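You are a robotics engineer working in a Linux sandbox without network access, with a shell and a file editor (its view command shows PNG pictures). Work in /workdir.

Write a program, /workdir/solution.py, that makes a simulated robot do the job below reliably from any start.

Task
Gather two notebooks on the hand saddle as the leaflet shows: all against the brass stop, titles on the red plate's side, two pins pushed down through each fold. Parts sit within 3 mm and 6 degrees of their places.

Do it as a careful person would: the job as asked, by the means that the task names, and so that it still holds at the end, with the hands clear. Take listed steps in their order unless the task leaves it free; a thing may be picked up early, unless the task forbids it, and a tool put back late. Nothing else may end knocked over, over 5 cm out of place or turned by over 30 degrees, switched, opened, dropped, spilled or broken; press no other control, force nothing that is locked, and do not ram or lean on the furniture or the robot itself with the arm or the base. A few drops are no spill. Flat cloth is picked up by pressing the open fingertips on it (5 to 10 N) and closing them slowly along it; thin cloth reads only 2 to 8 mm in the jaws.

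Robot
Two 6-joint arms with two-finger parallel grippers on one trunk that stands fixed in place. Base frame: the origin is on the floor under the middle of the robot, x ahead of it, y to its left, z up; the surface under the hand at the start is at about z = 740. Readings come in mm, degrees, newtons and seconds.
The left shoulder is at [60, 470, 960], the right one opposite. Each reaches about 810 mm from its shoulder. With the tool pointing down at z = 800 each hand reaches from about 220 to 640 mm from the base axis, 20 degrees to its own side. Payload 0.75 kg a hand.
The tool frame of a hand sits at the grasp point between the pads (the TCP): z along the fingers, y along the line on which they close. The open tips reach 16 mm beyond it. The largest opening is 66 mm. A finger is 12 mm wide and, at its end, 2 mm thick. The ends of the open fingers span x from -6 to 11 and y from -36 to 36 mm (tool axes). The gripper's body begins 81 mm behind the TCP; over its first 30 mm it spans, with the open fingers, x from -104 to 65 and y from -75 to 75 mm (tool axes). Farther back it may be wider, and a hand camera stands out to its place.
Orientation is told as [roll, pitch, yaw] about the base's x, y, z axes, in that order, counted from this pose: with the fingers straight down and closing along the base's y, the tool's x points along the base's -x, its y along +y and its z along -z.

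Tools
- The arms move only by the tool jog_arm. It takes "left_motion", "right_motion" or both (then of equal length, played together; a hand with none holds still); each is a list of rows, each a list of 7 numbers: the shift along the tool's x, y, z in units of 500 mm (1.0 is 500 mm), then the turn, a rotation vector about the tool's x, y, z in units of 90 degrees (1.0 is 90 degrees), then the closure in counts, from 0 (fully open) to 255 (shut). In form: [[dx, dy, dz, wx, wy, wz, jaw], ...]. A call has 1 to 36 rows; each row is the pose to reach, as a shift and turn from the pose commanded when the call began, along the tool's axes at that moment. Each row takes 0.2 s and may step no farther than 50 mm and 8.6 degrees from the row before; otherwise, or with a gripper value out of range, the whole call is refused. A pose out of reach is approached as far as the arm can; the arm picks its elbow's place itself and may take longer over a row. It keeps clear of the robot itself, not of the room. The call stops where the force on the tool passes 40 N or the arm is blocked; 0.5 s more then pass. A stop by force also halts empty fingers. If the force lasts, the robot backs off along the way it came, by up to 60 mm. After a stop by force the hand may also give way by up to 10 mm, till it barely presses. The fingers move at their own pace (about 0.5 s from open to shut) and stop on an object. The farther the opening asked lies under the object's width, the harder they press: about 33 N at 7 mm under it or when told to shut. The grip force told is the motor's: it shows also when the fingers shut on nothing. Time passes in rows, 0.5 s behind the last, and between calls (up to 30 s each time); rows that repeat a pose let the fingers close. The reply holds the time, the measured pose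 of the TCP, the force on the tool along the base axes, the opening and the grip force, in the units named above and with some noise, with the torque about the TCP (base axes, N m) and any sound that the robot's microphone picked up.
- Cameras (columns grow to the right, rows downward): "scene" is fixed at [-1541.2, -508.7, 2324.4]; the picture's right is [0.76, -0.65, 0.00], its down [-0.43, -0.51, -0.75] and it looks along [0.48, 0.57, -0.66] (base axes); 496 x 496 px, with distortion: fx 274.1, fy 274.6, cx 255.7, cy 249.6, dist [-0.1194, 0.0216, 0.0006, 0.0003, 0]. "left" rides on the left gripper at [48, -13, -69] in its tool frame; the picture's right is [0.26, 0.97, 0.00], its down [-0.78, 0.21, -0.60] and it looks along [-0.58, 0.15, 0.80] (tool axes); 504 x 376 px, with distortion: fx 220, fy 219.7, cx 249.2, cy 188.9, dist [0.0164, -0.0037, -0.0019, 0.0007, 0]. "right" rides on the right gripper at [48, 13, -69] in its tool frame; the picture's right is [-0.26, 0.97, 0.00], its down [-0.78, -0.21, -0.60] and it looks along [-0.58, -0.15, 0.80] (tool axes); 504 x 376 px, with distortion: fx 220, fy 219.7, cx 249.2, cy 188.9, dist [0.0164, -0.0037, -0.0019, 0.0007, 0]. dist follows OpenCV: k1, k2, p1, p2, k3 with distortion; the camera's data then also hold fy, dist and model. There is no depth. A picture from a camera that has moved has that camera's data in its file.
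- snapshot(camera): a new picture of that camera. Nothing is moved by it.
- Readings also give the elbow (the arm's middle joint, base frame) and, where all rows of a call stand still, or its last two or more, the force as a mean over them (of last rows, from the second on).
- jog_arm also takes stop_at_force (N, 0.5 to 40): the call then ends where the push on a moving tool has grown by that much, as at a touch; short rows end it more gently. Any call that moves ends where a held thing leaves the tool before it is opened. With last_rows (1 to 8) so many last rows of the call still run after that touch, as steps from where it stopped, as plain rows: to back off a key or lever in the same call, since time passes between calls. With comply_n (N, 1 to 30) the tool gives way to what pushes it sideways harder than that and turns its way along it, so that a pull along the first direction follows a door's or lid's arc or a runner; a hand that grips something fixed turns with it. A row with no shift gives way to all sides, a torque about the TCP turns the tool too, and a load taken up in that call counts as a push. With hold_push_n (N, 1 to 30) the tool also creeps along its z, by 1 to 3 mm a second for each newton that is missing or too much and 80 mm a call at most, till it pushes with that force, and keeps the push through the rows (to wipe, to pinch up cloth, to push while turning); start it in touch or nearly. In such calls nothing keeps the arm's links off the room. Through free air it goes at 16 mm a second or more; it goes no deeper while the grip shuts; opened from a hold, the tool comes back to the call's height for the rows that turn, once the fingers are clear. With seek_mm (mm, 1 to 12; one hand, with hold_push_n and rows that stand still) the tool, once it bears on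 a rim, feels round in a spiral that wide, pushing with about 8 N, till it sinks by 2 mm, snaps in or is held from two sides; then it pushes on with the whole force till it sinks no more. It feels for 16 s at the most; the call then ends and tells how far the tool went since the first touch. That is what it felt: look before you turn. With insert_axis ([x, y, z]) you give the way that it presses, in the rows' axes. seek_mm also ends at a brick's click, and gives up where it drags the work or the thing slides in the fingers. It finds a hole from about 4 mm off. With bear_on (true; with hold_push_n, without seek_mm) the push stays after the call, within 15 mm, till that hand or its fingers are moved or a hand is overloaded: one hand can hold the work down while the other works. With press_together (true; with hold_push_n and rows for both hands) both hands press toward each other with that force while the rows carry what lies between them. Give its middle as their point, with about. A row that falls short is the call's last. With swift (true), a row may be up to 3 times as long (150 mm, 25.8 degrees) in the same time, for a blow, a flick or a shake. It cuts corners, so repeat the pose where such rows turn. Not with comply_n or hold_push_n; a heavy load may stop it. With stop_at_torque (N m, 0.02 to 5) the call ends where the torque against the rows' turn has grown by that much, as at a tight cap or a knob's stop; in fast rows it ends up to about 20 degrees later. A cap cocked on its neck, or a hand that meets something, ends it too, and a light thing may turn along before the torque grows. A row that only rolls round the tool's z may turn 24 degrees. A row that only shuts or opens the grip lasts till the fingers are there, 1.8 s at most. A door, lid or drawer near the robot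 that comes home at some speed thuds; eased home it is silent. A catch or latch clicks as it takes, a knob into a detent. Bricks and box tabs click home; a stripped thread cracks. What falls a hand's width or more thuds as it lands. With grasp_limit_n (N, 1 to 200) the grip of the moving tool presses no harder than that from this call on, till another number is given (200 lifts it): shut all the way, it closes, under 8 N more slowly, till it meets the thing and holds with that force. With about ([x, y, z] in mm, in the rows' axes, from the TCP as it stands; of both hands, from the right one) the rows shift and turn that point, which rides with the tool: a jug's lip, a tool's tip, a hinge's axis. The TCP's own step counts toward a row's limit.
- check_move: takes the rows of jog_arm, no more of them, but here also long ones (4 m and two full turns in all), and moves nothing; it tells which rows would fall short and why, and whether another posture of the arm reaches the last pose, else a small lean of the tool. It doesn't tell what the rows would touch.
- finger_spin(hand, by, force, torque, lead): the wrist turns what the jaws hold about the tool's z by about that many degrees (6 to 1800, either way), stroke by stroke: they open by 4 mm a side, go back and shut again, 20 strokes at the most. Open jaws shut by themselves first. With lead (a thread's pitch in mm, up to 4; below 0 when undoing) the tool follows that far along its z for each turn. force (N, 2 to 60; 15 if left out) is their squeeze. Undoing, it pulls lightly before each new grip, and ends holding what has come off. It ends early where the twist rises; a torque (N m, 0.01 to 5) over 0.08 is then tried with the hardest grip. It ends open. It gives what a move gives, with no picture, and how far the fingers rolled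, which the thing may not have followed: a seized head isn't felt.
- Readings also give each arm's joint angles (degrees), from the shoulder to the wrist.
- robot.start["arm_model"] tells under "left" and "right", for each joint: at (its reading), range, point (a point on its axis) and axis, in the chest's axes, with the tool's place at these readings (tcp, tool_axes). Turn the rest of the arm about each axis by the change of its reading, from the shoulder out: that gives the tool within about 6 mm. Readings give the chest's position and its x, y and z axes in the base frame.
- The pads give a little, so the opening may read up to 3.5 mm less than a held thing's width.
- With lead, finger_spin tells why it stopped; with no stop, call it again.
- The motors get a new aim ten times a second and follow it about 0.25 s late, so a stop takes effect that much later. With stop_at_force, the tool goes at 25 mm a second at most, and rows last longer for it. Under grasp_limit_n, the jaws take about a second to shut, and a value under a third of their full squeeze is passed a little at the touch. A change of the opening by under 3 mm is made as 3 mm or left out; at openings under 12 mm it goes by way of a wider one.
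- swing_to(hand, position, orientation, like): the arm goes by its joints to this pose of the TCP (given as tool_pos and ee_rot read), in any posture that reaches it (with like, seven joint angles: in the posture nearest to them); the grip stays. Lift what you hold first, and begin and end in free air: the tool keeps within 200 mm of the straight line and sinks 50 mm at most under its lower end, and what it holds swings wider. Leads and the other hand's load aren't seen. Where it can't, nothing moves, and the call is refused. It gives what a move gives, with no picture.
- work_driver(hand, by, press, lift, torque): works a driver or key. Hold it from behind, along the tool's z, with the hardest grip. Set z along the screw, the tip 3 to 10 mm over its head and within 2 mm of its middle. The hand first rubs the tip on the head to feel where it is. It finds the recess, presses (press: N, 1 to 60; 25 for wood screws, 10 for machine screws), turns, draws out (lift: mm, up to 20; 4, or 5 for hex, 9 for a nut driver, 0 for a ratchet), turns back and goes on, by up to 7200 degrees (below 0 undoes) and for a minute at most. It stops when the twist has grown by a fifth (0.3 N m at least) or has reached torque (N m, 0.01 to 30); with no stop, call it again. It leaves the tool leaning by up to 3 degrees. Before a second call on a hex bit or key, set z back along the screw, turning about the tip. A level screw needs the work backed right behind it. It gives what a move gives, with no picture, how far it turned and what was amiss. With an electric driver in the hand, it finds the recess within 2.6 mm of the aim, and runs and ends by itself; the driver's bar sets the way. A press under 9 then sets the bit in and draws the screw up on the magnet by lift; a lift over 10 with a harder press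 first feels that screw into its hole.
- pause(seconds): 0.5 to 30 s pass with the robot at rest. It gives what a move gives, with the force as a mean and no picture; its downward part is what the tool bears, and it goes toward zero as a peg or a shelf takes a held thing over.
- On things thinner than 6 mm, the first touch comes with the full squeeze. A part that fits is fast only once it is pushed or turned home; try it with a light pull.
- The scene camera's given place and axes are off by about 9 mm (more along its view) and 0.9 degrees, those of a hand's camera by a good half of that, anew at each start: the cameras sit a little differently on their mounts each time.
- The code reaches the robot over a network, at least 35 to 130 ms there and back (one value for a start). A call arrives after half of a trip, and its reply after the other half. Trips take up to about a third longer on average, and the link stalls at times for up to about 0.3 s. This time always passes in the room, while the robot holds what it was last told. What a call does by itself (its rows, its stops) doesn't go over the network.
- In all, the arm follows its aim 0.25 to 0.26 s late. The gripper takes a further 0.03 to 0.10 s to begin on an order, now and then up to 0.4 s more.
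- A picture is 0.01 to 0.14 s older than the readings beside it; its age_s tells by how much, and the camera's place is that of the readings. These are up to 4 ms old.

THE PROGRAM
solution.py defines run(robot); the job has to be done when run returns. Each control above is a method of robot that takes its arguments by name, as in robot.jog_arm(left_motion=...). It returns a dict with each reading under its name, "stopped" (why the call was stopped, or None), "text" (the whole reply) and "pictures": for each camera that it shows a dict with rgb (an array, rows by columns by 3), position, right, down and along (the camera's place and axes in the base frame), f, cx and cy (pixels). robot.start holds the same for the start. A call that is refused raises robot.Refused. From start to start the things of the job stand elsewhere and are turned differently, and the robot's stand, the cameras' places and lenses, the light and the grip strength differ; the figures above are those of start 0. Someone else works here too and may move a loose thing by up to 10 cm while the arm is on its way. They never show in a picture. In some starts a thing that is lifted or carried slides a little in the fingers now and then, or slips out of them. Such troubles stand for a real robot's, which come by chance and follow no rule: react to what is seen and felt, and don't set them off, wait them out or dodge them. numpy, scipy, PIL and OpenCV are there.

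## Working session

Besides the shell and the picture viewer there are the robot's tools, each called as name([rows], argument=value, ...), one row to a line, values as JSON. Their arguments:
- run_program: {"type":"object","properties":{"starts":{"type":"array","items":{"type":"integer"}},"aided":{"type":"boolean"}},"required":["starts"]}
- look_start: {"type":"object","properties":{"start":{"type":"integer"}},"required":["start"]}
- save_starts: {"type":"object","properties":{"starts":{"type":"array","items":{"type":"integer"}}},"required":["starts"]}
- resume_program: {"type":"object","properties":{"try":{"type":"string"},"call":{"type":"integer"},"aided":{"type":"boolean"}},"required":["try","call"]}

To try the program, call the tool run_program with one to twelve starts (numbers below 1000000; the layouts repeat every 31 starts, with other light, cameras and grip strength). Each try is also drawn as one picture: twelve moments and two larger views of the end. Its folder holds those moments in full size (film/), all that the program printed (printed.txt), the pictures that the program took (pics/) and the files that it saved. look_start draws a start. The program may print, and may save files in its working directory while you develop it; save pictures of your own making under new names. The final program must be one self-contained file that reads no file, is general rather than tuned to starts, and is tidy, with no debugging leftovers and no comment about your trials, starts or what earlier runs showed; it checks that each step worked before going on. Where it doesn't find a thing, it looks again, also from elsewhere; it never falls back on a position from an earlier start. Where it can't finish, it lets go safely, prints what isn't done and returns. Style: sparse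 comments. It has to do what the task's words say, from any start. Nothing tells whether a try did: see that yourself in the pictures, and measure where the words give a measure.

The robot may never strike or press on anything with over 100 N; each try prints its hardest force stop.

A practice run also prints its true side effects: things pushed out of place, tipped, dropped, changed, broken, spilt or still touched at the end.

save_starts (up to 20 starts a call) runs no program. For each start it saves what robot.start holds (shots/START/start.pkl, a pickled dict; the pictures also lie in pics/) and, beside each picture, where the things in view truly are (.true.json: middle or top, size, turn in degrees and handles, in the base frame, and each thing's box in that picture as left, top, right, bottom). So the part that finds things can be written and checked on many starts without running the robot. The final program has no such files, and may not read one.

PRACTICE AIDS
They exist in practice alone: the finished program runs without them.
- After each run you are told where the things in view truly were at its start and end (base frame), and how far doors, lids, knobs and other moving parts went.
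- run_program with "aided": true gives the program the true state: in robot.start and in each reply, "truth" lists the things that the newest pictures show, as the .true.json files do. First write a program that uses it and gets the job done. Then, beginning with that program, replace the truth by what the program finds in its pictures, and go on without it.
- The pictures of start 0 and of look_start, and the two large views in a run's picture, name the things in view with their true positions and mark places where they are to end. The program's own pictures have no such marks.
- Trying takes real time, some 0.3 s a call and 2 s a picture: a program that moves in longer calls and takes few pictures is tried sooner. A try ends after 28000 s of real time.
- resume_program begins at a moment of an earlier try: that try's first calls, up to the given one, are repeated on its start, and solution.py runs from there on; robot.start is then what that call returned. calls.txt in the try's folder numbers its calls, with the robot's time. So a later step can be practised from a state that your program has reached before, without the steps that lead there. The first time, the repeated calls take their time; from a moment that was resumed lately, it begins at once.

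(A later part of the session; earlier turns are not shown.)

```bash
cd /workdir; cat src/c_motion.py src/d_plan.py
```

```text
# ---------------------------------------------------------------- moving

class Trouble(Exception):
    """A step did not work."""


def expect(condition, trouble):
    if not condition:
        raise Trouble(trouble)


def box_points(corners):
    low, high = corners.min(0), corners.max(0)
    points = grid(*[np.linspace(a, b, int(np.ceil((b - a) / 24)) + 1) for a, b in zip(low, high)])
    return points[((points == low) | (points == high)).any(1)]


BODY = np.concatenate([box_points(box) for box in BODY_BOXES])
HAND_HULLS = [hull(box) for box in BODY_BOXES] + [hull(np.concatenate(finger_hulls(36)))]
FOREARM_HULL = hull(grid((-45, 45), (-45, 45), (-40, FOREARM)))
PIN_AXIS = grid([0], [0], np.linspace(-PIN_LENGTH, 0, 5))
FOLD_RIM = np.concatenate([leaf_points(np.linspace(-70, 70, 8), (0, 43, 86)), leaf_points((-70, 70), (21, 65))])


def finger_points(opening):
    pieces = finger_hulls(opening)
    blades = [piece[:4] + t * (piece[4:] - piece[:4]) for piece in pieces[::2] for t in np.linspace(0, 1, 9)]
    return np.concatenate(blades + pieces[1::2])


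def arm_points(hand, tool):
    """Points along the forearm's underside."""
    _, elbow, wrist, _ = links(hand, joints(hand, tool))
    return np.linspace(elbow[:3, 3], wrist[:3, 3], 8) - (0, 0, 40)


def arm_solids(hand, tool):
    return [(tool, h) for h in HAND_HULLS] + [(links(hand, joints(hand, tool))[1], FOREARM_HULL)]


class Obstacles:
    def __init__(self, solids):
        planes = [np.c_[h[:, :3] @ m[:3, :3].T, h[:, 3] - h[:, :3] @ m[:3, :3].T @ m[:3, 3]] for m, h in solids]
        self.starts = np.cumsum([0] + [len(p) for p in planes[:-1]])
        self.planes = np.concatenate(planes)

    def distance(self, points):
        return np.maximum.reduceat(points @ self.planes[:, :3].T + self.planes[:, 3], self.starts, 1).min()


def sweep(hand, start, goal):
    """Poses on an arc about the shoulder, with the tool turning about the vertical the way that its wrist allows."""
    centre = shoulder(hand) * (1, 1, 0)
    a, b = (np.array([np.hypot(*p[:2]), np.arctan2(p[1], p[0]), p[2]]) for p in (start[:3, 3] - centre, goal[:3, 3] - centre))
    change = goal[:3, :3] @ start[:3, :3].T
    yaw = np.degrees(np.arctan2(change[1, 0] - change[0, 1], change[0, 0] + change[1, 1]))
    options = []
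    for whole in (yaw, yaw - np.copysign(360, yaw)):
        rest = Rotation.from_matrix(turn(2, -whole)[:3, :3] @ change).as_rotvec()
        count = int(max(np.linalg.norm(goal[:3, 3] - start[:3, 3]) / 15, abs(whole) / 4, np.linalg.norm(rest) * 20)) + 2
        path = []
        for t in np.linspace(0, 1, count):
            radius, angle, z = a + t * (b - a)
            rot = turn(2, t * whole)[:3, :3] @ Rotation.from_rotvec(t * rest).as_matrix() @ start[:3, :3]
            path.append(within_reach(hand, pose(rot, centre + (radius * np.cos(angle), radius * np.sin(angle), z))))
        q = joints(hand, np.array(path))
        options.append((max(np.abs(np.diff(q, axis=0)).max(), 12) + 100 * (q > JOINT_HIGH).any(), abs(whole), path))
    if min(option[0] for option in options) < 20:
        return min(options, key=lambda option: option[:2])[2]
    ends = joints(hand, np.array([within_reach(hand, start), within_reach(hand, goal)]))
    return [forward(hand, q) for q in np.linspace(*ends, int(np.abs(ends[1] - ends[0]).max() / 3) + 2)]


def line(start, goal):
    step = untwist(inv(start) @ goal)
    count = int(max(np.linalg.norm(step[3:]) / 8, np.linalg.norm(step[:3]) / 3)) + 2
    return [blend(start, goal, t) for t in np.linspace(0, 1, count)]


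def raised(m, height):
    return shift(z=height) @ m


class Arm:
    """One arm. Its joints rest within a band of friction round their command, so commands lead by that much."""

    SAG = np.array([0, 0.16, 0.14, 0, 0.3, 0])
    BAND, BAND_LOAD = np.array([0.19, 0.1, 0.18, 0.18, 0.3, 0.18]), np.array([0, 0.11, 0.035, 0, 0, 0])

    def __init__(self, robot, scene, hand):
        self.robot, self.scene, self.hand = robot, scene, hand
        self.nominal_mount = inv(read_pose(robot.start, hand)) @ camera_pose(robot.start["pictures"][hand])
        self.command, self.bias, self.jaw, self.held = None, np.zeros(6), 0, None
        self.read(robot.start)

    def read(self, reply):
        self.reply = reply
        for hand in HANDS:
            self.scene.readings[hand] = joints(hand, read_pose(reply, hand))
            self.scene.openings[hand] = reply[hand + "_opening"]
        return reply

    @property
    def q(self):
        return self.scene.readings[self.hand]

    @property
    def tool(self):
        return self.scene.tool(self.hand)

    @property
    def opening(self):
        return self.scene.openings[self.hand]

    @property
    def holds(self):
        return self.jaw == 255 and self.opening > 1.6

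    @property
    def force(self):
        return np.array(self.reply[self.hand + "_wrist_force"])

    def friction(self, q):
        """Middle and half width of the band in which reading minus command lies."""
        load = gravity_load(self.hand, q)
        return self.SAG * load + self.bias, self.BAND + self.BAND_LOAD * np.abs(load)

    def snap(self):
        picture = self.robot.snapshot(camera=self.hand)["pictures"][self.hand]
        self.scene.readings[self.hand] = joints(self.hand, camera_pose(picture) @ inv(self.nominal_mount))
        view = View(self.hand, picture, dict(self.scene.readings), dict(self.scene.openings))
        if self.hand in self.scene.mounts:
            view.mask_fingers(self.scene.mounts[self.hand])
        return view

    def swing(self, m):
        angles = Rotation.from_matrix((m @ inv(DOWN))[:3, :3]).as_euler("xyz", degrees=True)
        q = joints(self.hand, m)
        self.read(self.robot.swing_to(hand=self.hand, position=m[:3, 3].tolist(), orientation=angles.tolist(),
                                      like=np.insert(q, 2, 0).tolist()))
        self.command = q

    def play(self, commands, **options):
        """Sends joint commands as rows; tells whether they all ran."""
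        poses, last = [], self.command
        for q in commands:
            step = untwist(inv(forward(self.hand, last)) @ forward(self.hand, q))
            count = int(max(np.linalg.norm(step[:3]) / 8, np.linalg.norm(step[3:]) / 46)) + 1
            poses += list(np.linspace(last, q, count + 1)[1:])
            last = q
        for first in range(0, len(poses), 36):
            back, part = inv(forward(self.hand, self.command)), poses[first:first + 36]
            steps = [untwist(back @ forward(self.hand, q)) for q in part]
            rows = [(s[3:] / 500).tolist() + (s[:3] / 90).tolist() + [self.jaw] for s in steps]
            self.read(self.robot.jog_arm(**{self.hand + "_motion": rows}, **options))
            self.command = part[-1]
            if self.reply["stopped"]:
                self.command = self.q - self.friction(self.q)[0]
                return False
        return True

    def follow(self, path, speed=1.0, free=True, **options):
        """Moves through true tool poses; speed 1 is about 130 mm or 33 degrees a second."""
        track = np.array([self.q] + [self.scene.joints_for(self.hand, within_reach(self.hand, m)) for m in path[1:]])
        steps = [untwist(inv(a) @ b) for a, b in zip(path, path[1:])]
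        run = np.r_[0, np.cumsum([max(np.linalg.norm(s[3:]) / 26, np.linalg.norm(s[:3]) / 6.5) + 1e-6 for s in steps])]
        count = int(run[-1] / speed) + 2
        ease = np.linspace(0, 1, count + 1)
        ease -= np.sin(2 * np.pi * ease) / (2 * np.pi) * min(0.6, 3 / count)
        track = np.array([np.interp(ease * run[-1], run, column) for column in track.T]).T
        way, mark, commands = np.zeros(6), self.q.copy(), []
        middle, band = self.friction(self.q)
        lead = np.clip((self.command - self.q + middle) / band, -1, 1)
        for q in track[1:]:
            moved = np.abs(q - mark) > 0.06
            way[moved] = lead[moved] = np.sign(q - mark)[moved]
            mark[moved] = q[moved]
            middle, band = self.friction(q)
            commands.append(q - middle + band * lead)
        before = self.q
        if not self.play(commands + commands[-1:], **options):
            return False
        if free and stretch(self.hand, path[-1]) < 590:
            self.bias += np.where((np.abs(self.q - before) > 1) & (way != 0), 0.25 * (self.q - track[-1]), 0)
        return True

    def go(self, goal, speed=1.0, **options):
        return self.follow(line(self.tool, goal), speed, **options)

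    def step(self, change, moved):
        """Turns the joints by small angles and leaves the command in the middle of their friction."""
        target = self.q + change
        middle, band = self.friction(target)
        done = self.play([target - middle + band * np.sign(change)] * 3 + [target - middle])
        self.bias += np.where(moved & done, 0.3 * np.clip(self.q - target, -0.5, 0.5), 0)
        return done

    def trim(self, goal, point=TIP, tolerance=(1.0, 1.0, 2.5), tries=4):
        """Small joint steps that bring a point of the tool to its goal; returns what is left."""
        scale = np.r_[1.6 / np.array(tolerance), np.full(3, 0.6)]

        def error(m):
            return scale * np.r_[apply(m, point), Rotation.from_matrix(m[:3, :3] @ goal[:3, :3].T).as_rotvec(degrees=True)]

        for attempt in range(tries + 1):
            tool = self.tool
            miss = apply(goal, point) - apply(tool, point)
            if attempt == tries or np.linalg.norm(miss / tolerance) < 1:
                break
            jac = np.array([error(self.scene.tool(self.hand, self.q + d * 0.01)) - error(tool) for d in np.eye(6)]).T * 100
            wanted, used = error(goal) - error(tool), np.array([1, abs(miss[2]) > 3.3, 1, 1, 1, 1], float)
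            for _ in range(2):
                change = used * np.linalg.solve((jac * used).T @ (jac * used) + np.eye(6), (jac * used).T @ wanted)
                used *= np.abs(change) > 0.04
            if not self.step(change * used, np.arange(6) != 1):
                break
        return miss

    def sink(self, depth):
        """Lowers the tool by the shoulder alone, the steadiest way to go straight down at the shoulder's height."""
        lever = np.linalg.norm((self.tool[:3, 3] - shoulder(self.hand))[:2])
        middle, band = self.friction(self.q)
        command = self.q - middle
        command[1] += band[1] + np.degrees(depth / lever)
        return self.play([command] * 2)

    def open_to(self, opening):
        """Sets the opening for the next move."""
        self.jaw = int(round(255 * (1 - opening / OPEN)))

    def grip(self, opening, force=None):
        self.open_to(opening)
        self.play([self.command] * (7 if force else 3), **({"grasp_limit_n": force} if force else {}))

    def points(self):
        """The hand and what it holds, in the tool's frame."""
        parts = [BODY, finger_points(self.opening)]
        if self.held:
            parts.append(apply(self.held.local, PIN_AXIS if self.held.kind == "pin" else FOLD_RIM))
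        return np.concatenate(parts)

    def travel(self, goal, speed=1.0):
        """Up, over and down to the goal, as low as is safe."""
        start, points = self.tool, self.points()
        other = HANDS[self.hand == "left"]
        obstacles = Obstacles(self.scene.solids([self.held]) + arm_solids(other, self.scene.tool(other)))
        for height in range(860, 1101, 20):
            ends = [raised(m, max(height - m[2, 3], 0)) for m in (start, goal)]
            over = sweep(self.hand, *ends)
            if all(obstacles.distance(np.r_[apply(m, points), arm_points(self.hand, m)]) > 28 for m in over):
                break
        if not self.follow(line(start, ends[0])[:-1] + over + line(ends[1], goal)[1:], speed):
            raise Trouble(f"the {self.hand} arm was stopped on its way")

# ---------------------------------------------------------------- choosing grasps

PINCH_DEPTH, FOLD_OPENING = 3.0, 40.0
Plan = namedtuple("Plan", "cost hand grasp goal")


def strain(hand, tools, margin=0):
    """How awkward each tool pose is; infinite where the arm cannot take it."""
    q, reach = joints(hand, tools), stretch(hand, tools) + margin
    room = np.minimum(q - JOINT_LOW, JOINT_HIGH - q).min(-1)
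    cost = (np.maximum(reach - 575, 0) / 16) ** 2 + (np.maximum(20 - room, 0) / 10) ** 2
    return np.where((reach < REACH) & (room > 6), cost, np.inf)


def ridge_grasps(depth, acrosses, offsets, scales):
    """Tool poses in a fold's frame, by their leans along and across the ridge, and what speaks against each."""
    rows = grid(np.arange(-60, 61, 5), acrosses, offsets, (1, -1))
    poses = [shift(offset, 0, FOLD_HEIGHT - depth) @ turn(0, across) @ turn(1, along) @ turn(2, 90 - 90 * side) @ DOWN
             @ shift(*-TIP + (4.9 * side * np.clip(along / 15, -1, 1), 0, 0)) for along, across, offset, side in rows]
    return np.array(poses), ((rows[:, :3] / scales) ** 2).sum(1)


PINCHES = ridge_grasps(PINCH_DEPTH, np.arange(-12, 13, 4), (-12, -6, 0, 6, 12), (32, 3.5, 8))
DRAGS = ridge_grasps(13, np.arange(-32, 33, 4), np.arange(-54, 55, 18), (32, 10, 40))


def clearance(hand, tool, opening, obstacles, others):
    """Least room round the hand: the body to everything, the fingers to all but what they work on."""
    body = np.r_[apply(tool, BODY), arm_points(hand, tool)]
    return min(obstacles.distance(body) - 4, others.distance(apply(tool, finger_points(opening))))


def crowding(room):
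    return np.inf if room < 5 else (max(18 - room, 0) / 7) ** 2


def plan_carry(scene, fold, start, goals, grasps=PINCHES, bound=30.0):
    """The cheapest way to take a fold from start to one of the goals, which are pairs of cost and pose."""
    poses, costs = grasps
    saddle = scene.things[1]
    rest = Obstacles(scene.solids([fold]))
    beside = Obstacles([solid for solid in scene.solids([fold] + [t for t in scene.things if t.parent is saddle])
                        if solid[1] is not saddle.shape.hulls[1]])
    own = Obstacles([(np.eye(4), fold.shape.hulls[0])])
    options = []
    for hand in HANDS:
        pick = costs + strain(hand, start @ poses)
        usable = np.flatnonzero(pick < bound)
        for extra, goal in goals if len(usable) else ():
            cost = pick[usable] + extra + strain(hand, goal @ poses[usable])
            if goal[2, 3] > BOARD_Z + 20:
                stop = apply(inv(goal), scene.frame(saddle)[:3, 3])
                cost += 1.2 * (poses[usable, 0, 0] * stop[0] < 0)
            options += [Plan(c, hand, poses[k], goal) for c, k in zip(cost, usable) if c < bound]
    best = Plan(np.inf, None, None, None)
    for plan in sorted(options, key=lambda option: option.cost)[:2500]:
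        cost = plan.cost
        if cost >= best.cost:
            break
        cost += crowding(own.distance(apply(plan.grasp, BODY)) + 2)
        for place in (start, plan.goal):
            if cost < best.cost:
                cost += crowding(clearance(plan.hand, place @ plan.grasp, FOLD_OPENING, rest, beside))
        if cost < best.cost:
            best = plan._replace(cost=cost)
    return best


def plan_relay(scene, fold, goals):
    """As plan_carry, but to a free place on the board from which the fold can reach a goal."""
    start, board = scene.frame(fold), scene.frame(scene.things[0])
    rest = Obstacles([solid for solid in scene.solids([fold, scene.things[0]]) if solid[1] is not TABLE])
    poses, costs = PINCHES
    picks = {hand: costs + strain(hand, start @ poses) for hand in HANDS}
    ends = {hand: costs + np.min([extra + strain(hand, goal @ poses) for extra, goal in goals], 0) for hand in HANDS}

    def guess(table, place):
        likely = {hand: np.argsort(table[hand])[:120] for hand in HANDS}
        return min((table[hand][k] + strain(hand, place @ poses[k])).min() for hand, k in likely.items())

    places = []
    for x, y, yaw in grid(np.arange(-340, 341, 40), np.arange(-115, 116, 38), np.arange(0, 180, 30)):
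        place = board @ standing(x, y, yaw, 0)
        rim = apply(place, FOLD_RIM)
        if (np.abs(apply(inv(board), rim)[:, :2]) > (412, 152)).any():
            continue
        room = rest.distance(rim)
        for place in (place, place @ turn(2, 180)) if room > 20 else ():
            places.append((guess(picks, place) + guess(ends, place) + max(50 - room, 0) / 20, place))
    best = Plan(np.inf, None, None, None)
    for cost, place in sorted(places, key=lambda item: item[0])[:10]:
        if cost < best.cost:
            first = plan_carry(scene, fold, start, [(0, place)])
            cost = first.cost + plan_carry(scene, fold, place, goals).cost
            best = first._replace(cost=cost) if cost < best.cost else best
    return best


PIN_OPENING = 34.0
PIN_GRIP_DEPTH = 12.0


def pin_grasp(azimuth, lean):
    """Tool pose in a pin's frame; the wrist leans toward the azimuth, the camera below it."""
    return shift(z=-PIN_GRIP_DEPTH) @ turn(2, azimuth + 180) @ DOWN @ turn(1, -lean) @ shift(*-TIP)


PIN_LEANS, AZIMUTHS = np.arange(10, 66, 5), np.arange(0, 360, 10)
PIN_GRASPS = np.array([[pin_grasp(azimuth, lean) for azimuth in AZIMUTHS] for lean in PIN_LEANS])


def best_pin_grasp(scene, hand, pin, place, row, rise, margin):
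    """Cost and tool pose for holding a pin at this place, and up to rise above it, with one of the leans."""
    tools, rest = place @ PIN_GRASPS[row], Obstacles(scene.solids([pin]))
    beside = Obstacles(scene.solids([pin] + [t for t in scene.things if t.kind in ("section", "cover") and t.parent]))
    costs = np.maximum(strain(hand, tools, margin), strain(hand, raised(tools, rise), margin))
    costs = costs + stretch(hand, tools) / 60 - min(stretch(hand, tools)) / 60
    best = (np.inf, None)
    for k in np.argsort(costs):
        if costs[k] >= best[0]:
            break
        best = min(best, (costs[k] + crowding(clearance(hand, tools[k], PIN_OPENING, rest, beside) + 3), tools[k]),
                   key=lambda option: option[0])
    return best


def plan_pin(scene, pins, seat, hands=HANDS):
    """The cheapest cost, hand, pin and tool poses for taking it and for pushing it into the seat."""
    best = (np.inf, None, None, None, None)
    for hand in hands:
        for row, lean in enumerate(PIN_LEANS):
            cost, push = best_pin_grasp(scene, hand, None, seat, row, 50, 12)
            cost += ((lean - 20) / 20) ** 2
            for pin in pins if cost < best[0] else ():
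                more, take = best_pin_grasp(scene, hand, pin, shift(*scene.frame(pin)[:3, 3]), row, 25, 0)
                if cost + more < best[0]:
                    best = (cost + more, hand, pin, take, push)
    return best


def viewpoint(scene, hand, target, wish, distance, solids=()):
    """A free tool pose whose camera sees the target, from about the direction that wish rates lowest."""
    rows = grid(np.arange(0, 360, 15), (12, 24, 38, 52, 66, 80, 89), (0.85, 1, 1.25, 1.6, 2), np.arange(0, 360, 30))
    aim = Rotation.from_euler("ZYZ", np.c_[rows[:, 0], 270 - rows[:, 1], rows[:, 3]], degrees=True).as_matrix()
    toward = -aim[:, :, 2]
    cameras = np.tile(np.eye(4), (len(rows), 1, 1))
    cameras[:, :3, :3], cameras[:, :3, 3] = aim @ turn(0, -10)[:3, :3], target + toward * rows[:, 2:3] * distance
    tools = cameras @ inv(scene.mounts[hand])
    costs = wish(toward) + strain(hand, tools) + (np.log(rows[:, 2]) / 0.3) ** 2
    costs += np.linalg.norm(joints(hand, tools) - scene.readings[hand], axis=1) / 120 + 1.5 * (tools[:, 2, 2] > -0.35)
    obstacles = Obstacles(scene.solids() + list(solids))
    screens, points = Obstacles(list(solids)) if solids else None, np.r_[BODY, finger_points(OPEN)]
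    for k in np.argsort(costs)[:min(np.isfinite(costs).sum(), 1500)]:
        if obstacles.distance(np.r_[apply(tools[k], points), arm_points(hand, tools[k])]) < 32:
            continue
        if screens and screens.distance(np.linspace(cameras[k, :3, 3], target, 15)[:-2]) < 6:
            continue
        return tools[k]
    return None
```

```bash
cd /workdir; cat src/e_job.py; cat dev/tail.py dev/build.py
```

```text
# ---------------------------------------------------------------- the job

LAYERS = (("section", "white", "white"), ("section", "yellow", "yellow"), ("section", "blue", "blue"),
          ("cover", "teal", "purple"))
SEAT_HEIGHTS = (41.0, 45.0, 49.0, 53.0)
FOLD_CENTRE = STOP_HALF + FOLD_LENGTH / 2
HOLE_Z, PIN_SEAT_Z = SEAT_HEIGHTS[-1] + FOLD_HEIGHT, 157.0
FOLD_GRIP, SPINE = 10, 3.7
LOOSE = {"saddle": (0.05, 0.05, 2, 4, 4, 0.1), "pin": (2, 2, 0, 3, 3, 1), "section": (3, 2, 2, 3, 3, 2),
         "cover": (3, 2, 2, 3, 3, 2)}
FOLD_SLIDE, PIN_SLIDE = (1.2, 1.2, 0.3, 1, 0.1, 0.4), (1, 1, 0, 0.3, 0.3, 0.3)


def outlooks(hand):
    g = SIDE[hand]
    return [pointing((330, 300 * g, 1090), 5 * g, -10), pointing((480, 330 * g, 1080), 5 * g, -15),
            pointing((400, 330 * g, 1080), -70 * g, -10), pointing((370, 90 * g, 1050), -10 * g)]


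def parking(hand):
    return pointing((300, 430 * SIDE[hand], 1080), 0)


class Job:
    def __init__(self, robot):
        self.robot, self.scene = robot, Scene()
        self.arms = {hand: Arm(robot, self.scene, hand) for hand in HANDS}
        self.board = self.saddle = None
        self.stacks = {-1: [], 1: []}

    def look(self, arm, thing=None, spread=None):
        expect(arm.holds or not arm.held, f"the {arm.held} slipped out")
        view = arm.snap()
        self.scene.observe(view, [thing])
        if thing:
            self.scene.track(view, thing, spread)
        return view

    def park(self, arm):
        if np.linalg.norm(arm.tool[:3, 3] - parking(arm.hand)[:3, 3]) > 60:
            arm.travel(parking(arm.hand), 1.2)

    def take_over(self, hand):
        self.park(self.arms[HANDS[hand == "left"]])
        return self.arms[hand]

    def survey(self):
        scene, views = self.scene, []
        self.arms["right"].swing(parking("right"))
        for arm in self.arms.values():
            own = []
            for m in outlooks(arm.hand):
                arm.swing(m)
                own.append(arm.snap())
            arm.swing(parking(arm.hand))
            scene.mounts[arm.hand], _ = fit_mount(own, arm.nominal_mount)
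            for view in own:
                view.mask_fingers(scene.mounts[arm.hand])
            views += own
        now = dict(scene.readings)
        self.board = scene.add("board", "wood", find_board(scene, views)[0], (0.03, 0.03, 3, 10, 10, 0.1))
        doubt = scene.cov.copy()
        for view in views:
            scene.observe(view)
        for view in views:
            scene.aim(view)
        wanted = [("saddle", "steel", 1), ("section", "white", 2), ("section", "yellow", 2), ("section", "blue", 2),
                  ("cover", "teal", 1), ("cover", "purple", 1), ("pin", "red", 4)]
        for kind, colour, count in wanted:
            z = BOARD_Z + PIN_LENGTH * (kind == "pin")
            for score, m in search(views, kind, colour, self.board.local[:2, 3], (260, 520), count, z):
                scene.add(kind, colour, m, LOOSE[kind]).score = score
        self.saddle = scene.things[1]
        scene.cov[:len(doubt), :len(doubt)] = doubt
        for view in views:
            scene.observe(view)
        for view in views:
            scene.aim(view)
            for thing in scene.things:
                if thing.kind in ("saddle", "cover"):
                    scene.judge_facing(view, thing)
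        scene.readings.update(now)
        note("facing", [round(t.facing, 1) for t in scene.things if t.kind in ("saddle", "cover")], [round(t.score, 1) for t in scene.things[1:]])
        for thing in scene.things:
            if thing.facing < 0:
                scene.turn_round(thing)

    def seat(self, fold, half, layer):
        """The fold's place in the saddle's frame; a section may face either way."""
        seat = shift(half * FOLD_CENTRE, 0, SEAT_HEIGHTS[layer])
        turned = fold.kind == "section" and (inv(self.scene.frame(self.saddle)) @ self.scene.frame(fold))[0, 0] < 0
        return seat @ turn(2, 180 * turned)

    def goals(self, fold, half, layer):
        """Poses to let go at, with their costs: also farther out on the saddle, and rolled about the ridge."""
        ridge = self.scene.frame(self.saddle) @ shift(half * FOLD_CENTRE, 0, SEAT_HEIGHTS[layer] + FOLD_HEIGHT)
        return [(extra + (roll / 8) ** 2, ridge @ shift(half * gap) @ turn(0, roll) @ turn(2, flip) @ shift(z=-FOLD_HEIGHT))
                for gap, extra in ((3, 0), (24, 1.5), (42, 2.5)) for roll in range(-24, 25, 6)
                for flip in ((0,) if fold.kind == "cover" else (0, 180))]

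    def approach(self, arm, fold, grasp):
        """Brings the open fingers down on both sides of the ridge."""
        scene = self.scene
        arm.open_to(FOLD_OPENING)
        arm.travel(raised(scene.frame(fold) @ grasp, 65))
        for height in (24, 0):
            self.look(arm, fold, (1, 1, 1, 2, 2, 1))
            check("pick", self, fold)
            expect(fold.support > 0.55, f"the {fold} is not where it was")
            arm.go(raised(scene.frame(fold) @ grasp, height), 0.4)
        arm.trim(scene.frame(fold) @ grasp, tolerance=(1.5, 1.5, 1.2), tries=3)

    def pinch(self, arm, goal):
        """Closes on the very spine, as the slanted leaves would squeeze out; the opening tells the depth."""
        for attempt in range(8):
            arm.grip(0, FOLD_GRIP)
            note("pinch", arm.opening, round(arm.tool[2, 3] - goal[2, 3], 1))
            if SPINE - (0.55 if attempt < 4 else 1.3) < arm.opening < SPINE + 0.55:
                return
            rise = (arm.opening - SPINE) / (2 * SLOPE) if arm.holds else -3
            goal = raised(goal, (apply(arm.tool, TIP) - apply(goal, TIP))[2] + rise)
            arm.grip(16)
            arm.trim(goal, tolerance=(1.5, 1.5, 0.4))
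        raise Trouble("the fingers do not find the spine")

    def pick_fold(self, arm, fold, grasp):
        scene = self.scene
        self.approach(arm, fold, grasp)
        self.pinch(arm, scene.frame(fold) @ grasp)
        self.take(arm, fold, (apply(grasp, TIP)[0], 0, FOLD_HEIGHT - PINCH_DEPTH), (3, 2, 2, 1.5, 0.5, 1.5))
        low, high = raised(arm.tool, 20), raised(arm.tool, 50)
        # A hold that stands a quick bob just over the board also stands the way to the saddle.
        expect(arm.go(raised(arm.tool, 8), 0.08) and arm.go(low, 0.3)
               and arm.follow(line(low, high) + line(high, low)[1:] + line(low, high)[1:], 1.4), f"the {fold} slipped out")
        self.look(arm, fold, FOLD_SLIDE)
        check("held", self, fold)

    def take(self, arm, thing, point, spread):
        """Notes that the fingers have centred this point of the thing between them."""
        local = inv(arm.tool) @ self.scene.frame(thing)
        local[1, 3] -= apply(local, point)[1]
        thing.origin = self.scene.frame(thing)
        self.scene.put(thing, local, spread, arm.hand)
        arm.held = thing

    def hang(self, arm, fold, half, layer, plan):
        scene, saddle = self.scene, self.scene.frame(self.saddle)
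        planned = inv(saddle) @ plan.goal
        wide = abs(planned[0, 3]) - FOLD_CENTRE
        slant = (inv(saddle) @ plan.goal @ plan.grasp)[:3, :3]

        def tool(gap, height):
            rot = slant @ fold.local[:3, :3]
            rot = Rotation.from_rotvec(np.cross(rot[:, 0], planned[:3, 0])).as_matrix() @ rot
            ridge = pose(rot, (half * (FOLD_CENTRE + gap), 0, SEAT_HEIGHTS[layer] + FOLD_HEIGHT))
            return scene.frame(self.saddle) @ ridge @ shift(z=height - FOLD_HEIGHT) @ inv(fold.local)

        arm.travel(tool(max(wide, 22), 108), 0.7)
        self.look(arm, fold, FOLD_SLIDE)
        check("over", self, fold)
        expect(self.saddle.support > 0.45, "the saddle is not where it was")
        arm.go(tool(max(wide, 16), 62), 0.35)
        self.look(arm, fold, FOLD_SLIDE)
        check("near", self, fold)
        arm.go(tool(max(wide, 9), 22), 0.2, free=False)
        for gap, height in ((max(wide, 7), 6), (-2.5, 4)) if wide < 10 else ((wide, 4),):
            if arm.holds:
                self.look(arm, fold, FOLD_SLIDE)
                check("low", self, fold)
                arm.go(tool(gap, height), 0.12, free=False)
        if arm.holds:
            arm.go(raised(arm.tool, -3), 0.12, free=False)
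        gap = np.clip(abs((inv(scene.frame(self.saddle)) @ scene.frame(fold))[0, 3]) - FOLD_CENTRE, 0.5, 60)
        self.leave(arm, fold, half, shift(half * gap) @ self.seat(fold, half, layer))

    def leave(self, arm, fold, half, place):
        """Lets go of a fold on the saddle and looks where it has come to rest."""
        scene = self.scene
        arm.grip(FOLD_OPENING)
        arm.held = None
        scene.put(fold, place, np.zeros(6), self.saddle)
        scene.loosen(self.saddle, (0, 0, 0.2, 1.2, 0.5, 0))
        for lower in self.stacks[half]:
            lower.tracked = False
        above = raised(arm.tool, 50)
        inward = pose(pos=-half * 35 * scene.frame(self.saddle)[:3, 0]) @ above
        arm.follow(line(arm.tool, above) + line(above, inward)[1:], 0.6)
        self.look(arm, fold, (0.5, 0.5, 0.3, 2.5, 0.3, 1.2))
        check("left", self, fold)
        expect(fold.support > 0.55, f"the {fold} did not settle on the saddle")

    def slide(self, fold, half, layer):
        """Draws a fold that hangs on the saddle up to the stop."""
        scene, seat = self.scene, self.seat(fold, half, layer)
        plan = plan_carry(scene, fold, scene.frame(fold), [(0, scene.frame(self.saddle) @ seat)], DRAGS)
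        note("slide plan", fold, plan.hand, round(plan.cost, 1), describe(plan.grasp))
        expect(plan.hand, f"the {fold} cannot be reached")
        arm = self.take_over(plan.hand)
        self.approach(arm, fold, plan.grasp)
        arm.grip(0, 6)
        saddle = scene.frame(self.saddle)
        gap = abs((inv(saddle) @ scene.frame(fold))[0, 3]) - FOLD_CENTRE
        arm.go(pose(pos=saddle[:3, :3] @ (-half * (gap + 3.5), 0, 1.5)) @ arm.tool, 0.12, free=False)
        self.leave(arm, fold, half, shift(half * 0.5) @ seat)

    def set_down(self, arm, fold, place):
        arm.travel(raised(place @ inv(fold.local), 30), 0.7)
        self.look(arm, fold, FOLD_SLIDE)
        arm.go(raised(place @ inv(fold.local), -1), 0.2, free=False)
        arm.grip(FOLD_OPENING)
        arm.held = None
        self.scene.put(fold, place, np.zeros(6))
        arm.go(raised(arm.tool, 60), 0.6)
        self.look(arm, fold, (1, 1, 3, 4, 4, 1))
        check("set", self, fold)

    def carry(self, fold, half, layer):
        """Takes a fold to the saddle or, where no hand can, to a better place on the board."""
        scene, goals = self.scene, self.goals(fold, half, layer)
        direct = plan_carry(scene, fold, scene.frame(fold), goals)
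        relay = plan_relay(scene, fold, goals) if direct.cost > 5 else direct
        plan = direct if direct.cost <= relay.cost + 3 else relay
        note("plan", fold, half, plan.hand, round(direct.cost, 1), round(relay.cost, 1), describe(plan.grasp), plan.hand and untwist(inv(scene.frame(self.saddle)) @ plan.goal))
        expect(plan.hand, f"the {fold} cannot be reached")
        arm = self.take_over(plan.hand)
        self.pick_fold(arm, fold, plan.grasp)
        if plan is direct:
            self.hang(arm, fold, half, layer, plan)
        else:
            self.set_down(arm, fold, plan.goal)

    def gather(self, fold, half, layer):
        scene = self.scene
        for _ in range(10):
            off = untwist(inv(scene.frame(self.saddle) @ self.seat(fold, half, layer)) @ scene.frame(fold))
            gap = half * (inv(scene.frame(self.saddle)) @ scene.frame(fold))[0, 3] - FOLD_CENTRE
            astride = np.abs(off[:3]).max() < 4 and np.abs(off[4:]).max() < 3.5 and -3 < gap < 70
            if astride and gap < 1.5:
                return self.stacks[half].append(fold)
            try:
                (self.slide if astride else self.carry)(fold, half, layer)
            except Trouble as trouble:
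                note("TROUBLE", trouble)
                self.recover(fold)
        raise Trouble(f"the {fold} does not stay on the saddle")

    def recover(self, thing):
        scene = self.scene
        for arm in self.arms.values():
            if arm.held and not arm.holds:
                scene.put(arm.held, arm.held.origin, np.zeros(6))
                arm.held = None
                arm.grip(FOLD_OPENING)
                arm.go(raised(arm.tool, 25), 0.6)
                self.look(arm, thing, (1, 1, 3, 4, 4, 1))
                check("dropped", self, thing)
                if thing.support > 0.7:
                    return
        raise RuntimeError("no recovery")

    def pick_pin(self, arm, pin, take):
        scene = self.scene
        grasp = shift(*-scene.frame(pin)[:3, 3]) @ take

        def tool(height):
            return shift(*scene.frame(pin)[:3, 3]) @ raised(grasp, height)

        scene.put(pin, shift(*pin.local[:2, 3], BOARD_Z + PIN_LENGTH), (3, 3, 0, 3, 3, 0.7))
        arm.open_to(PIN_OPENING)
        arm.travel(tool(60))
        for height in (28, 0):
            self.look(arm, pin, (1, 1, 0, 1, 1, 0.1))
            check("pick", self, pin)
            expect(pin.support > 0.55, "a pin is not where it was")
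            arm.go(tool(height), 0.4)
        self.look(arm, pin, (0.5, 0.5, 0, 0.5, 0.5, 0.1))
        miss = arm.trim(tool(0), tolerance=(0.8, 0.8, 2))
        arm.grip(0, 200)
        note("grip", arm.opening, miss)
        expect(8 < arm.opening < 27, "the grip missed")
        self.take(arm, pin, (0, 0, -PIN_GRIP_DEPTH), (3, 3, 0, 1, 1, 1))
        arm.go(raised(arm.tool, 40), 0.2)
        self.look(arm, pin, PIN_SLIDE)
        check("held", self, pin)

    def insert(self, arm, pin, x, push):
        scene, helper = self.scene, self.arms[HANDS[arm.hand == "left"]]

        def hole():
            return apply(scene.frame(self.saddle), (x, 0, HOLE_Z))

        def tool(height):
            held = push @ pin.local
            upright = Rotation.from_rotvec(np.cross(held[:3, 2], (0, 0, 1))).as_matrix() @ held[:3, :3]
            out = hole() - shoulder(arm.hand)
            arc = max(height + 2, 0) * -out[2] * out * (1, 1, 0) / (out[:2] @ out[:2])
            return pose(upright, hole() + arc + (0, 0, PIN_LENGTH + height)) @ inv(pin.local)

        def point():
            return apply(pin.local, (0, 0, -PIN_LENGTH))

        def watch(tag):
            self.look(arm, pin, PIN_SLIDE)
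            self.look(helper, pin, np.multiply(PIN_SLIDE, 0.5))
            note(tag, pin.shaft_seen, "tip", apply(inv(scene.frame(self.saddle)) @ arm.tool, point()) - (x, 0, HOLE_Z), arm.force[2])
            return apply(inv(scene.frame(self.saddle)) @ arm.tool, point()) - (x, 0, HOLE_Z)

        arm.travel(tool(30))
        self.look(arm, pin, PIN_SLIDE)
        own = unit(((push @ scene.mounts[arm.hand])[:3, 3] - hole()) * (1, 1, 0))
        post = viewpoint(scene, helper.hand, hole() + (0, 0, 12), lambda d: (d @ own / 0.3) ** 2 + ((d[:, 2] - 0.35) / 0.25) ** 2,
                         160, arm_solids(arm.hand, tool(0)) + arm_solids(arm.hand, tool(-42)))
        helper.open_to(OPEN)
        helper.travel(post)
        self.look(helper, pin, PIN_SLIDE)
        for attempt in range(7):
            expect(attempt < 6, "a pin does not find its hole")
            arm.go(tool(7), 0.2)
            for _ in range(5):
                off = watch("near")
                height = np.clip(off[2], 4, 7)
                if np.linalg.norm((apply(tool(height), point()) - apply(arm.tool, point())) / (1.1, 1.1, 3)) < 1:
                    break
                arm.trim(tool(height), point(), (0.85, 0.85, 3), 5)
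            arm.sink(off[2] + 11)
            off = watch("sunk")
            if off[2] < -6 and abs(off[1]) < 2.9 and abs(off[0]) < 3.5:
                break
            note("MISS")
        for height in (-25, -47):
            arm.go(tool(height), 0.1, free=False)
        watch("in")
        arm.grip(PIN_OPENING)
        arm.held = None
        scene.put(pin, shift(x, 0, PIN_SEAT_Z), np.zeros(6), self.saddle)
        arm.go(raised(arm.tool, 35), 0.4)
        self.look(arm, pin, (1, 1, 0, 0.7, 0.7, 1.5))
        check("done", self, pin)
        arm.go(raised(arm.tool, 30), 0.6)

    def fasten(self, x):
        scene = self.scene
        pins = [t for t in scene.things if t.kind == "pin" and t.parent is None]
        cost, hand, pin, take, push = plan_pin(scene, pins, scene.frame(self.saddle) @ shift(x, 0, PIN_SEAT_Z))
        note("pin plan", x, hand, round(cost, 1), hand and describe(inv(scene.frame(self.saddle)) @ push))
        if not hand:
            raise Trouble("a hole cannot be reached")
        arm = self.take_over(hand)
        self.pick_pin(arm, pin, take)
        self.insert(arm, pin, x, push)

    def work(self):
        self.survey()
        scene = self.scene
        left_half = 1 if scene.frame(self.saddle)[1, 0] > 0 else -1
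        for layer, (kind, *colours) in enumerate(LAYERS):
            for half in (left_half, -left_half)[::1 if layer % 2 else -1]:
                loose = [t for t in scene.things if t.colour == colours[half > 0] and t.parent is None]
                fold = max(loose, key=lambda t: scene.frame(t)[1, 3] * half * left_half)
                self.gather(fold, half, layer)
        for reach in (FOLD_CENTRE - FOLD_HOLE, FOLD_CENTRE + FOLD_HOLE):
            for half in (left_half, -left_half):
                self.fasten(half * reach)
        for arm in self.arms.values():
            self.park(arm)


def run(robot):
    Job(robot).work()

# ---- dev harness
import pickle, os, sys, traceback, time
np.set_printoptions(suppress=True,precision=1,linewidth=200,floatmode='fixed')
REC=None
np.set_printoptions(legacy='1.25')
def note(*a):
    if REC is None or REC.r is None: print(f"[{len(REC.log) if REC else ''}]",*a)
    elif len(REC.log)>=len(REC.old):
        with open('notes.txt','a') as f: print(f"[{len(REC.log)}]",*a,file=f)
def describe(g):
    if g is None: return ''
    z=-g[:3,2]; return f"along{np.degrees(np.arcsin(z[0])):.0f} across{np.degrees(np.arctan2(z[1],z[2])):.0f} off{apply(g,TIP)[0]:.0f} cam{np.sign(g[0,0]):+.0f}"
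def true_thing(thing,sc):
    c=apply(sc.frame(thing),(0,0,{'saddle':72,'pin':-30,'board':5}.get(thing.kind,43)))
    L=[x for x in REC.truth if x['name'].endswith(thing.kind) and (thing.kind in('saddle','board') or thing.colour in x['name'])]
    return min(L,key=lambda x:np.linalg.norm(x['centre']-c)) if L else None
def check(tag,job,thing):
    sc=job.scene; S=sc.frame(job.saddle); m=inv(S)@sc.frame(thing); k={'pin':-30}.get(thing.kind,43)
    o=f"{tag} {thing.colour} sup{thing.support:.2f}/{thing.samples} S{job.saddle.support:.2f}/{job.saddle.samples} est{apply(m,(0,0,k))} rpy{(Rotation.from_matrix(m[:3,:3]).as_euler('xyz',degrees=True)+90)%180-90}"
    t,s=true_thing(thing,sc),true_thing(job.saddle,sc)
    if t and s:
        yaw=s['yaw']+180*(np.cos(np.radians(s['yaw']-heading(S)))<0)
        o+=f" true{apply(inv(standing(*s['centre'][:2],yaw)),t['centre'])} y{(t['yaw']-yaw+90)%180-90:.0f} t{t['tilt']}"
    for h in HANDS:
        if job.arms[h].held: o+=f" F{job.arms[h].force} o{job.arms[h].opening}"
    note(o)
    if HOOK: HOOK(tag,job,thing)
HOOK=None
def verdict(T):
    S=[x for x in T if x['name'].endswith('saddle')]
    if not S: return 'no saddle'
    B=inv(standing(*S[0]['centre'][:2],S[0]['yaw'])); good=0; bad=[]
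    for x in T:
        c=apply(B,x['centre']); n=x['name']; dy=(x.get('yaw',0)-S[0]['yaw']+180)%360-180
        if n.endswith('register pin'): e=min(np.linalg.norm(c-(a,0,127)) for a in(-109,-39,39,109)); a=x['tilt']
        elif 'folded' in n:
            z=dict(white=84,yellow=88,blue=92).get(n.split()[0],96); xs=dict(teal=[-74],purple=[74]).get(n.split()[0],[-74,74])
            e=min(np.linalg.norm(c-(a,0,z)) for a in xs); a=max(x['tilt'],abs(dy if z==96 else (dy+90)%180-90))
        else: continue
        if e<2.4 and a<5: good+=1
        else: bad.append(f"{n.split()[0]}{c.round().astype(int)}a{a:.0f}")
    return f"GOOD {good} bad {' '.join(bad[:4])}"
def _pack(r):
    r=dict(r)
    if r.get('pictures'): r['pictures']={k:dict(v,rgb=cv2.imencode('.png',np.asarray(v['rgb']))[1]) for k,v in r['pictures'].items()}
    return r
def _unpack(r):
    r=dict(r)
    if r.get('pictures'): r['pictures']={k:dict(v,rgb=cv2.imdecode(v['rgb'],1)) for k,v in r['pictures'].items()}
    return r
class EndOfLog(BaseException): pass
class Recorder:
    def __init__(s,robot,old=None,n=None):
        s.r=robot; s.log=[]; s.old=old['log'][:n] if old else []; s.truth=[]
        s.start=_unpack(old['start']) if old else robot.start
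        s.Refused=robot.Refused if robot else type('Refused',(Exception,),{})
    def __getattr__(s,name):
        def call(**kw):
            def is_trim(n,kw):
                r=kw.get('left_motion') or kw.get('right_motion'); return n=='jog_arm' and len(r) in(2,4) and np.allclose(r[0],r[1])
            def key(n,kw):
                r=kw.get('left_motion') or kw.get('right_motion')
                return (n,kw.get('camera')) if not r else ('left_motion' in kw,is_trim(n,kw),r[0][6],'grasp_limit_n' in kw)
            k=len(s.log); j=k
            while j<len(s.old) and key(*s.old[j][:2])!=key(name,kw) and s.old[j][0]!='snapshot' and not(is_trim(name,kw)): j+=1
            if j<len(s.old) and key(*s.old[j][:2])==key(name,kw) or j==len(s.old): s.log+=s.old[k:j]; k=j
            if k<len(s.old) and name=='jog_arm' and key(*s.old[k][:2])!=key(name,kw):
                return [e[2] for e in s.log if e[0]!='snapshot' and not isinstance(e[2],str)][-1]
            if k<len(s.old):
                if s.old[k][0]!=name: print('DIVERGED at',k,s.old[k][0],name); raise EndOfLog
                s.log.append(s.old[k]); r=s.old[k][2]
                if isinstance(r,str): raise s.Refused(r)
                r=_unpack(r)
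            else:
                if s.r is None: raise EndOfLog
                try: r=getattr(s.r,name)(**kw)
                except s.Refused as e: s.log.append((name,kw,str(e))); note('REFUSED',name,e); raise
                s.log.append((name,kw,_pack(r)))
            if r.get('stopped'): note('STOPPED',r['stopped'])
            if r.get('truth') and name=='snapshot':
                t=r['truth']; s.truth=t['things'] if isinstance(t,dict) else t
            return r
        return call
_follow=Arm.follow
def _fo(self,*a,**k):
    if REC.old and len(REC.log)>=len(REC.old) and not getattr(self,'live',0):
        self.live=1; self.bias=np.zeros(6); self.command=self.q-self.friction(self.q)[0]
    return _follow(self,*a,**k)
Arm.follow=_fo
_run=run
def run(robot):
    global REC
    REC=Recorder(robot,*((pickle.load(open(REPLAY[0],'rb')),REPLAY[1]) if REPLAY else ()))
    t0=time.process_time()
    try: _run(REC)
    except EndOfLog: pass
    except Exception as e:
        note(traceback.format_exc()); print('EXC',len(REC.log),repr(e))
    finally:
        if robot and 'truth' in robot.start: REC.old=[]; REC.snapshot(camera='scene'); print(verdict(REC.truth))
        note('cpu',round(time.process_time()-t0))
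        if robot: pickle.dump(dict(start=_pack(REC.start),log=REC.log),open('log.pkl','wb'))
# python3 dev/build.py [log.pkl N] [extra.py]: dev build; python3 dev/build.py final: clean build
import sys,glob,re,os
def source(): return ''.join(open(f).read() for f in sorted(glob.glob('/workdir/src/*.py')))
def dev(replay=None,extra=''): return source()+extra+open('/workdir/dev/tail.py').read()+f"REPLAY={replay!r}\n"
if __name__=='__main__':
    a=sys.argv[1:]
    if a==['final']: s=re.sub(r'(?m)^ *(note|check)\(.*\n','',source())
    else:
        extra=open(a.pop()).read() if a and a[-1].endswith('.py') else ''
        s=dev((os.path.abspath(a[0]),int(a[1])) if a else None,extra)
    open('/workdir/solution.py','w').write(s); compile(s,'s','exec')
```

```bash
cd /workdir; sed -n 55,200p src/b_vision.py
```

```text
        """How well each pixel suits a colour (0 to 1), judged against the board's wood."""
        if name not in self.maps:
            self.maps[name] = self.rate(name).astype(np.float32)
        return self.maps[name]

    def rate(self, name):
        if name == "edge":
            soft = cv2.GaussianBlur(self.image, (0, 0), 1.0)
            slope = np.sqrt(sum(cv2.Sobel(soft, cv2.CV_32F, *d) ** 2 for d in ((1, 0), (0, 1))).sum(2)) / 8
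            return cv2.GaussianBlur(ramp(slope, 3, 14), (0, 0), 1.0)
        red, blue, light = np.moveaxis(self.tone - self.wood, -1, 0)
        return {
            "white": lambda: ramp(blue, 7, 13) * ramp(-blue, -33, -27) * ramp(red, -22, -16) * ramp(-red, -4, 0)
            * ramp(light, -55, -35),
            "yellow": lambda: ramp(-blue, 12, 22) * ramp(red, -16, -9) * ramp(light, -70, -45),
            "blue": lambda: ramp(blue, 21, 29) * ramp(-red, 14, 21) * ramp(red, -55, -43) * ramp(light, -70, -45),
            "teal": lambda: ramp(blue, 6, 13) * ramp(-red, 8, 26) * (1 - self.colour("blue") * ramp(light, -35, -20)),
            "purple": lambda: ramp(red, 3, 16) * ramp(blue, 2, 12) * (1 - self.colour("red")),
            "red": lambda: ramp(red, 30, 55) * ramp(red - blue, 25, 45),
            "label": lambda: ramp(blue, 5, 11) * ramp(red, -24, -17) * ramp(-red, -7, -1),
            "plate": lambda: ramp(red, 6, 14) * ramp(blue, -2, 5),
            "brass": lambda: ramp(-blue, 8, 22) * ramp(red, -2, 5),
            "steel": lambda: ramp(-light, 8, 20) * ramp(light, -85, -65) * ramp(red, -22, -15) * ramp(-red, -14, -7)
            * ramp(blue, -16, -8) * ramp(-blue, -28, -20),
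        }[name]()

    def profile(self, image, pixels, normals, offsets, width=3.0):
        along = np.c_[normals[:, 1], -normals[:, 0]]
        rows = pixels[:, None] + offsets[None, :, None] * normals[:, None]
        strips = [(rows + k * along[:, None]).astype(np.float32) for k in np.linspace(-width, width, 5)]
        return np.mean([cv2.remap(image, s[..., 0], s[..., 1], cv2.INTER_CUBIC, borderMode=cv2.BORDER_REPLICATE)
                        for s in strips], 0)

    def contrast(self, pixels, normals, reach, marks=None):
        """Edge strength along each normal, and how well the colours on both sides suit the mark."""
        offsets = np.arange(-np.ceil(reach) - 6, np.ceil(reach) + 6.1, 0.5)
        slope = 2 * gaussian_filter1d(self.profile(self.image, pixels, normals, offsets), 1.2, 1, 1, mode="nearest")
        g = np.linalg.norm(slope, axis=2)
        gate = np.ones_like(g)
        if marks is None:
            return offsets, g, gate
        for k in np.flatnonzero(marks.shaft):
            half = int(np.clip(round(2 * SHAFT_RADIUS * self.f / np.linalg.norm(marks.points[k] - self.camera[:3, 3])), 3, 8))
            g[k] = 1.5 * np.sqrt(np.maximum(-(np.roll(slope[k], half, 0) * np.roll(slope[k], -half, 0)).sum(1), 0))
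        for colour, floor in GATED.items():
            rows = (marks.colour == colour) & ~marks.shaft
            if rows.any():
                shown = self.profile(self.colour(colour), pixels[rows], normals[rows], offsets)
                gate[rows] = floor + (1 - floor) * ramp(np.abs(np.roll(shown, 5, 1) - np.roll(shown, -5, 1)), 0.1, 0.6)
        return offsets, g, gate

    def find_edges(self, pixels, normals, reach, marks=None):
        """Offset (px) along each normal to the likeliest edge, and a weight for it."""
        reach = np.broadcast_to(reach, len(pixels))[:, None]
        offsets, g, gate = self.contrast(pixels, normals, reach.max(), marks)
        mid, near = g[:, 1:-1], offsets[1:-1]
        peaks = (mid > g[:, :-2]) & (mid >= g[:, 2:]) & (mid > 3) & (np.abs(near) <= reach + 0.5)
        merit = peaks * np.minimum(mid, 25) * gate[:, 1:-1] * np.exp(-0.5 * (near / (0.6 * reach)) ** 2)
        i, k = merit.argmax(1) + 1, np.arange(len(pixels))
        a, b, c = g[k, i - 1], g[k, i], g[k, i + 1]
        found = merit.max(1) > 0
        offset = offsets[i] + 0.25 * (a - c) / np.minimum(a - 2 * b + c, -1e-6)
        return np.where(found, offset, 0), found * np.minimum(b / 12, 1) * gate[k, i]

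    def normals(self, points, tangents, camera=None):
        step = unit(self.project(points + 0.3 * tangents, camera) - self.project(points, camera))
        return np.c_[-step[:, 1], step[:, 0]]


def fit_mount(views, given):
    """The camera's pose in the tool's frame, from the outline of the open fingers."""
    view = View.__new__(View)
    view.__dict__.update(views[0].__dict__, image=np.max([v.image for v in views], 0))
    points, tangents, inner = finger_outline(OPEN)
    normals = view.normals(points, tangents, given)
    normals *= np.sign(((view.project(points, given) - view.project(inner, given)) * normals).sum(1))[:, None]
    light = cv2.GaussianBlur(np.clip(view.image.max(2), 50, 110), (0, 0), 1.5)

    def score(tries):
        pixels = view.project(points - tries[:, None], given)
        return (view.at(light, pixels + 3 * normals) - view.at(light, pixels - 3 * normals)).mean(1)

    def mount(x):
        return pose(twist(x)[:3, :3] @ given[:3, :3], given[:3, 3] + x[3:])

    x = np.r_[0, 0, 0, climb(score, np.zeros(3), np.full(3, 9.0), 8, 3000)[0]]
    prior = np.array([6, 6, 6, 1e-3, 1e-3, 1e-3])
    for reach in (5, 3, 2, 2):
        pixels = view.project(points, mount(x))
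        offset, weight = view.find_edges(pixels, normals, reach)
        jac = np.array([((view.project(points, mount(x + d * 0.01)) - pixels) * normals).sum(1) * 100
                        for d in np.eye(6)]).T
        step = np.zeros(6)
        for _ in range(5):
            w = 4 * weight / (1 + ((offset - jac @ step) / (0.2 * reach)) ** 2)
            step = np.linalg.solve(jac.T @ (jac * w[:, None]) + np.diag(prior), jac.T @ (w * offset) - prior * x)
        x += step
    return mount(x), np.mean((weight > 0) & (np.abs(offset) < 1))


# ---------------------------------------------------------------- the scene

class Thing:
    def __init__(self, kind, colour, local, parent, index):
        self.kind, self.colour, self.local, self.parent, self.index = kind, colour, local, parent, index
        self.shape = SHAPES[kind]
        self.tracked, self.facing = kind != "pin", 0.0
        self.support, self.samples, self.shaft_seen = 0.0, 0, 0

    def __repr__(self):
        return f"{self.colour} {self.kind}"


class Scene:
    """Kalman filter over the errors of both arms and the poses of all things."""

    # joint zeros, sag under load, the shoulder's place, the tool's place, and a rest that changes with the posture
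    ARM_SPREAD = np.r_[1.5, 1, 1, 2.5, 1.5, 2.5, 0.15, 0.3, 0.4, 0.3, 0.3, 0.3, 3, 3, 3, 0.3, 0.3, 0.3, 0.8, 0.8, 0.8,
                       0.15, 0.15, 0.15, 0.7, 0.7, 0.7]
    RESTING = np.array([0.1, 0.1, 20, 30, 30, 0.2])

    def __init__(self):
        n = len(self.ARM_SPREAD)
        self.errors = {hand: np.zeros(n) for hand in HANDS}
        self.index = {hand: np.arange(n) + k * n for k, hand in enumerate(HANDS)}
        self.cov = np.diag(np.tile(self.ARM_SPREAD, 2) ** 2)
        self.readings, self.openings, self.seen_at, self.mounts, self.wood = {}, {}, {}, {}, {}
        self.things = []

    def add(self, kind, colour, local, spread):
        thing = Thing(kind, colour, local, None, len(self.cov) + np.arange(6))
        self.cov = np.pad(self.cov, (0, 6))
        self.things.append(thing)
        self.put(thing, local, spread)
        return thing

    def put(self, thing, local, spread, parent=None):
        thing.local, thing.parent = local, parent
        self.cov[thing.index] = self.cov[:, thing.index] = 0
        self.loosen(thing, spread)

    def turn_round(self, thing):
        flip = np.array([-1, -1, 1, -1, -1, 1])
        thing.local, thing.facing = thing.local @ turn(2, 180), -thing.facing
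        self.cov[thing.index] *= flip[:, None]
        self.cov[:, thing.index] *= flip
```

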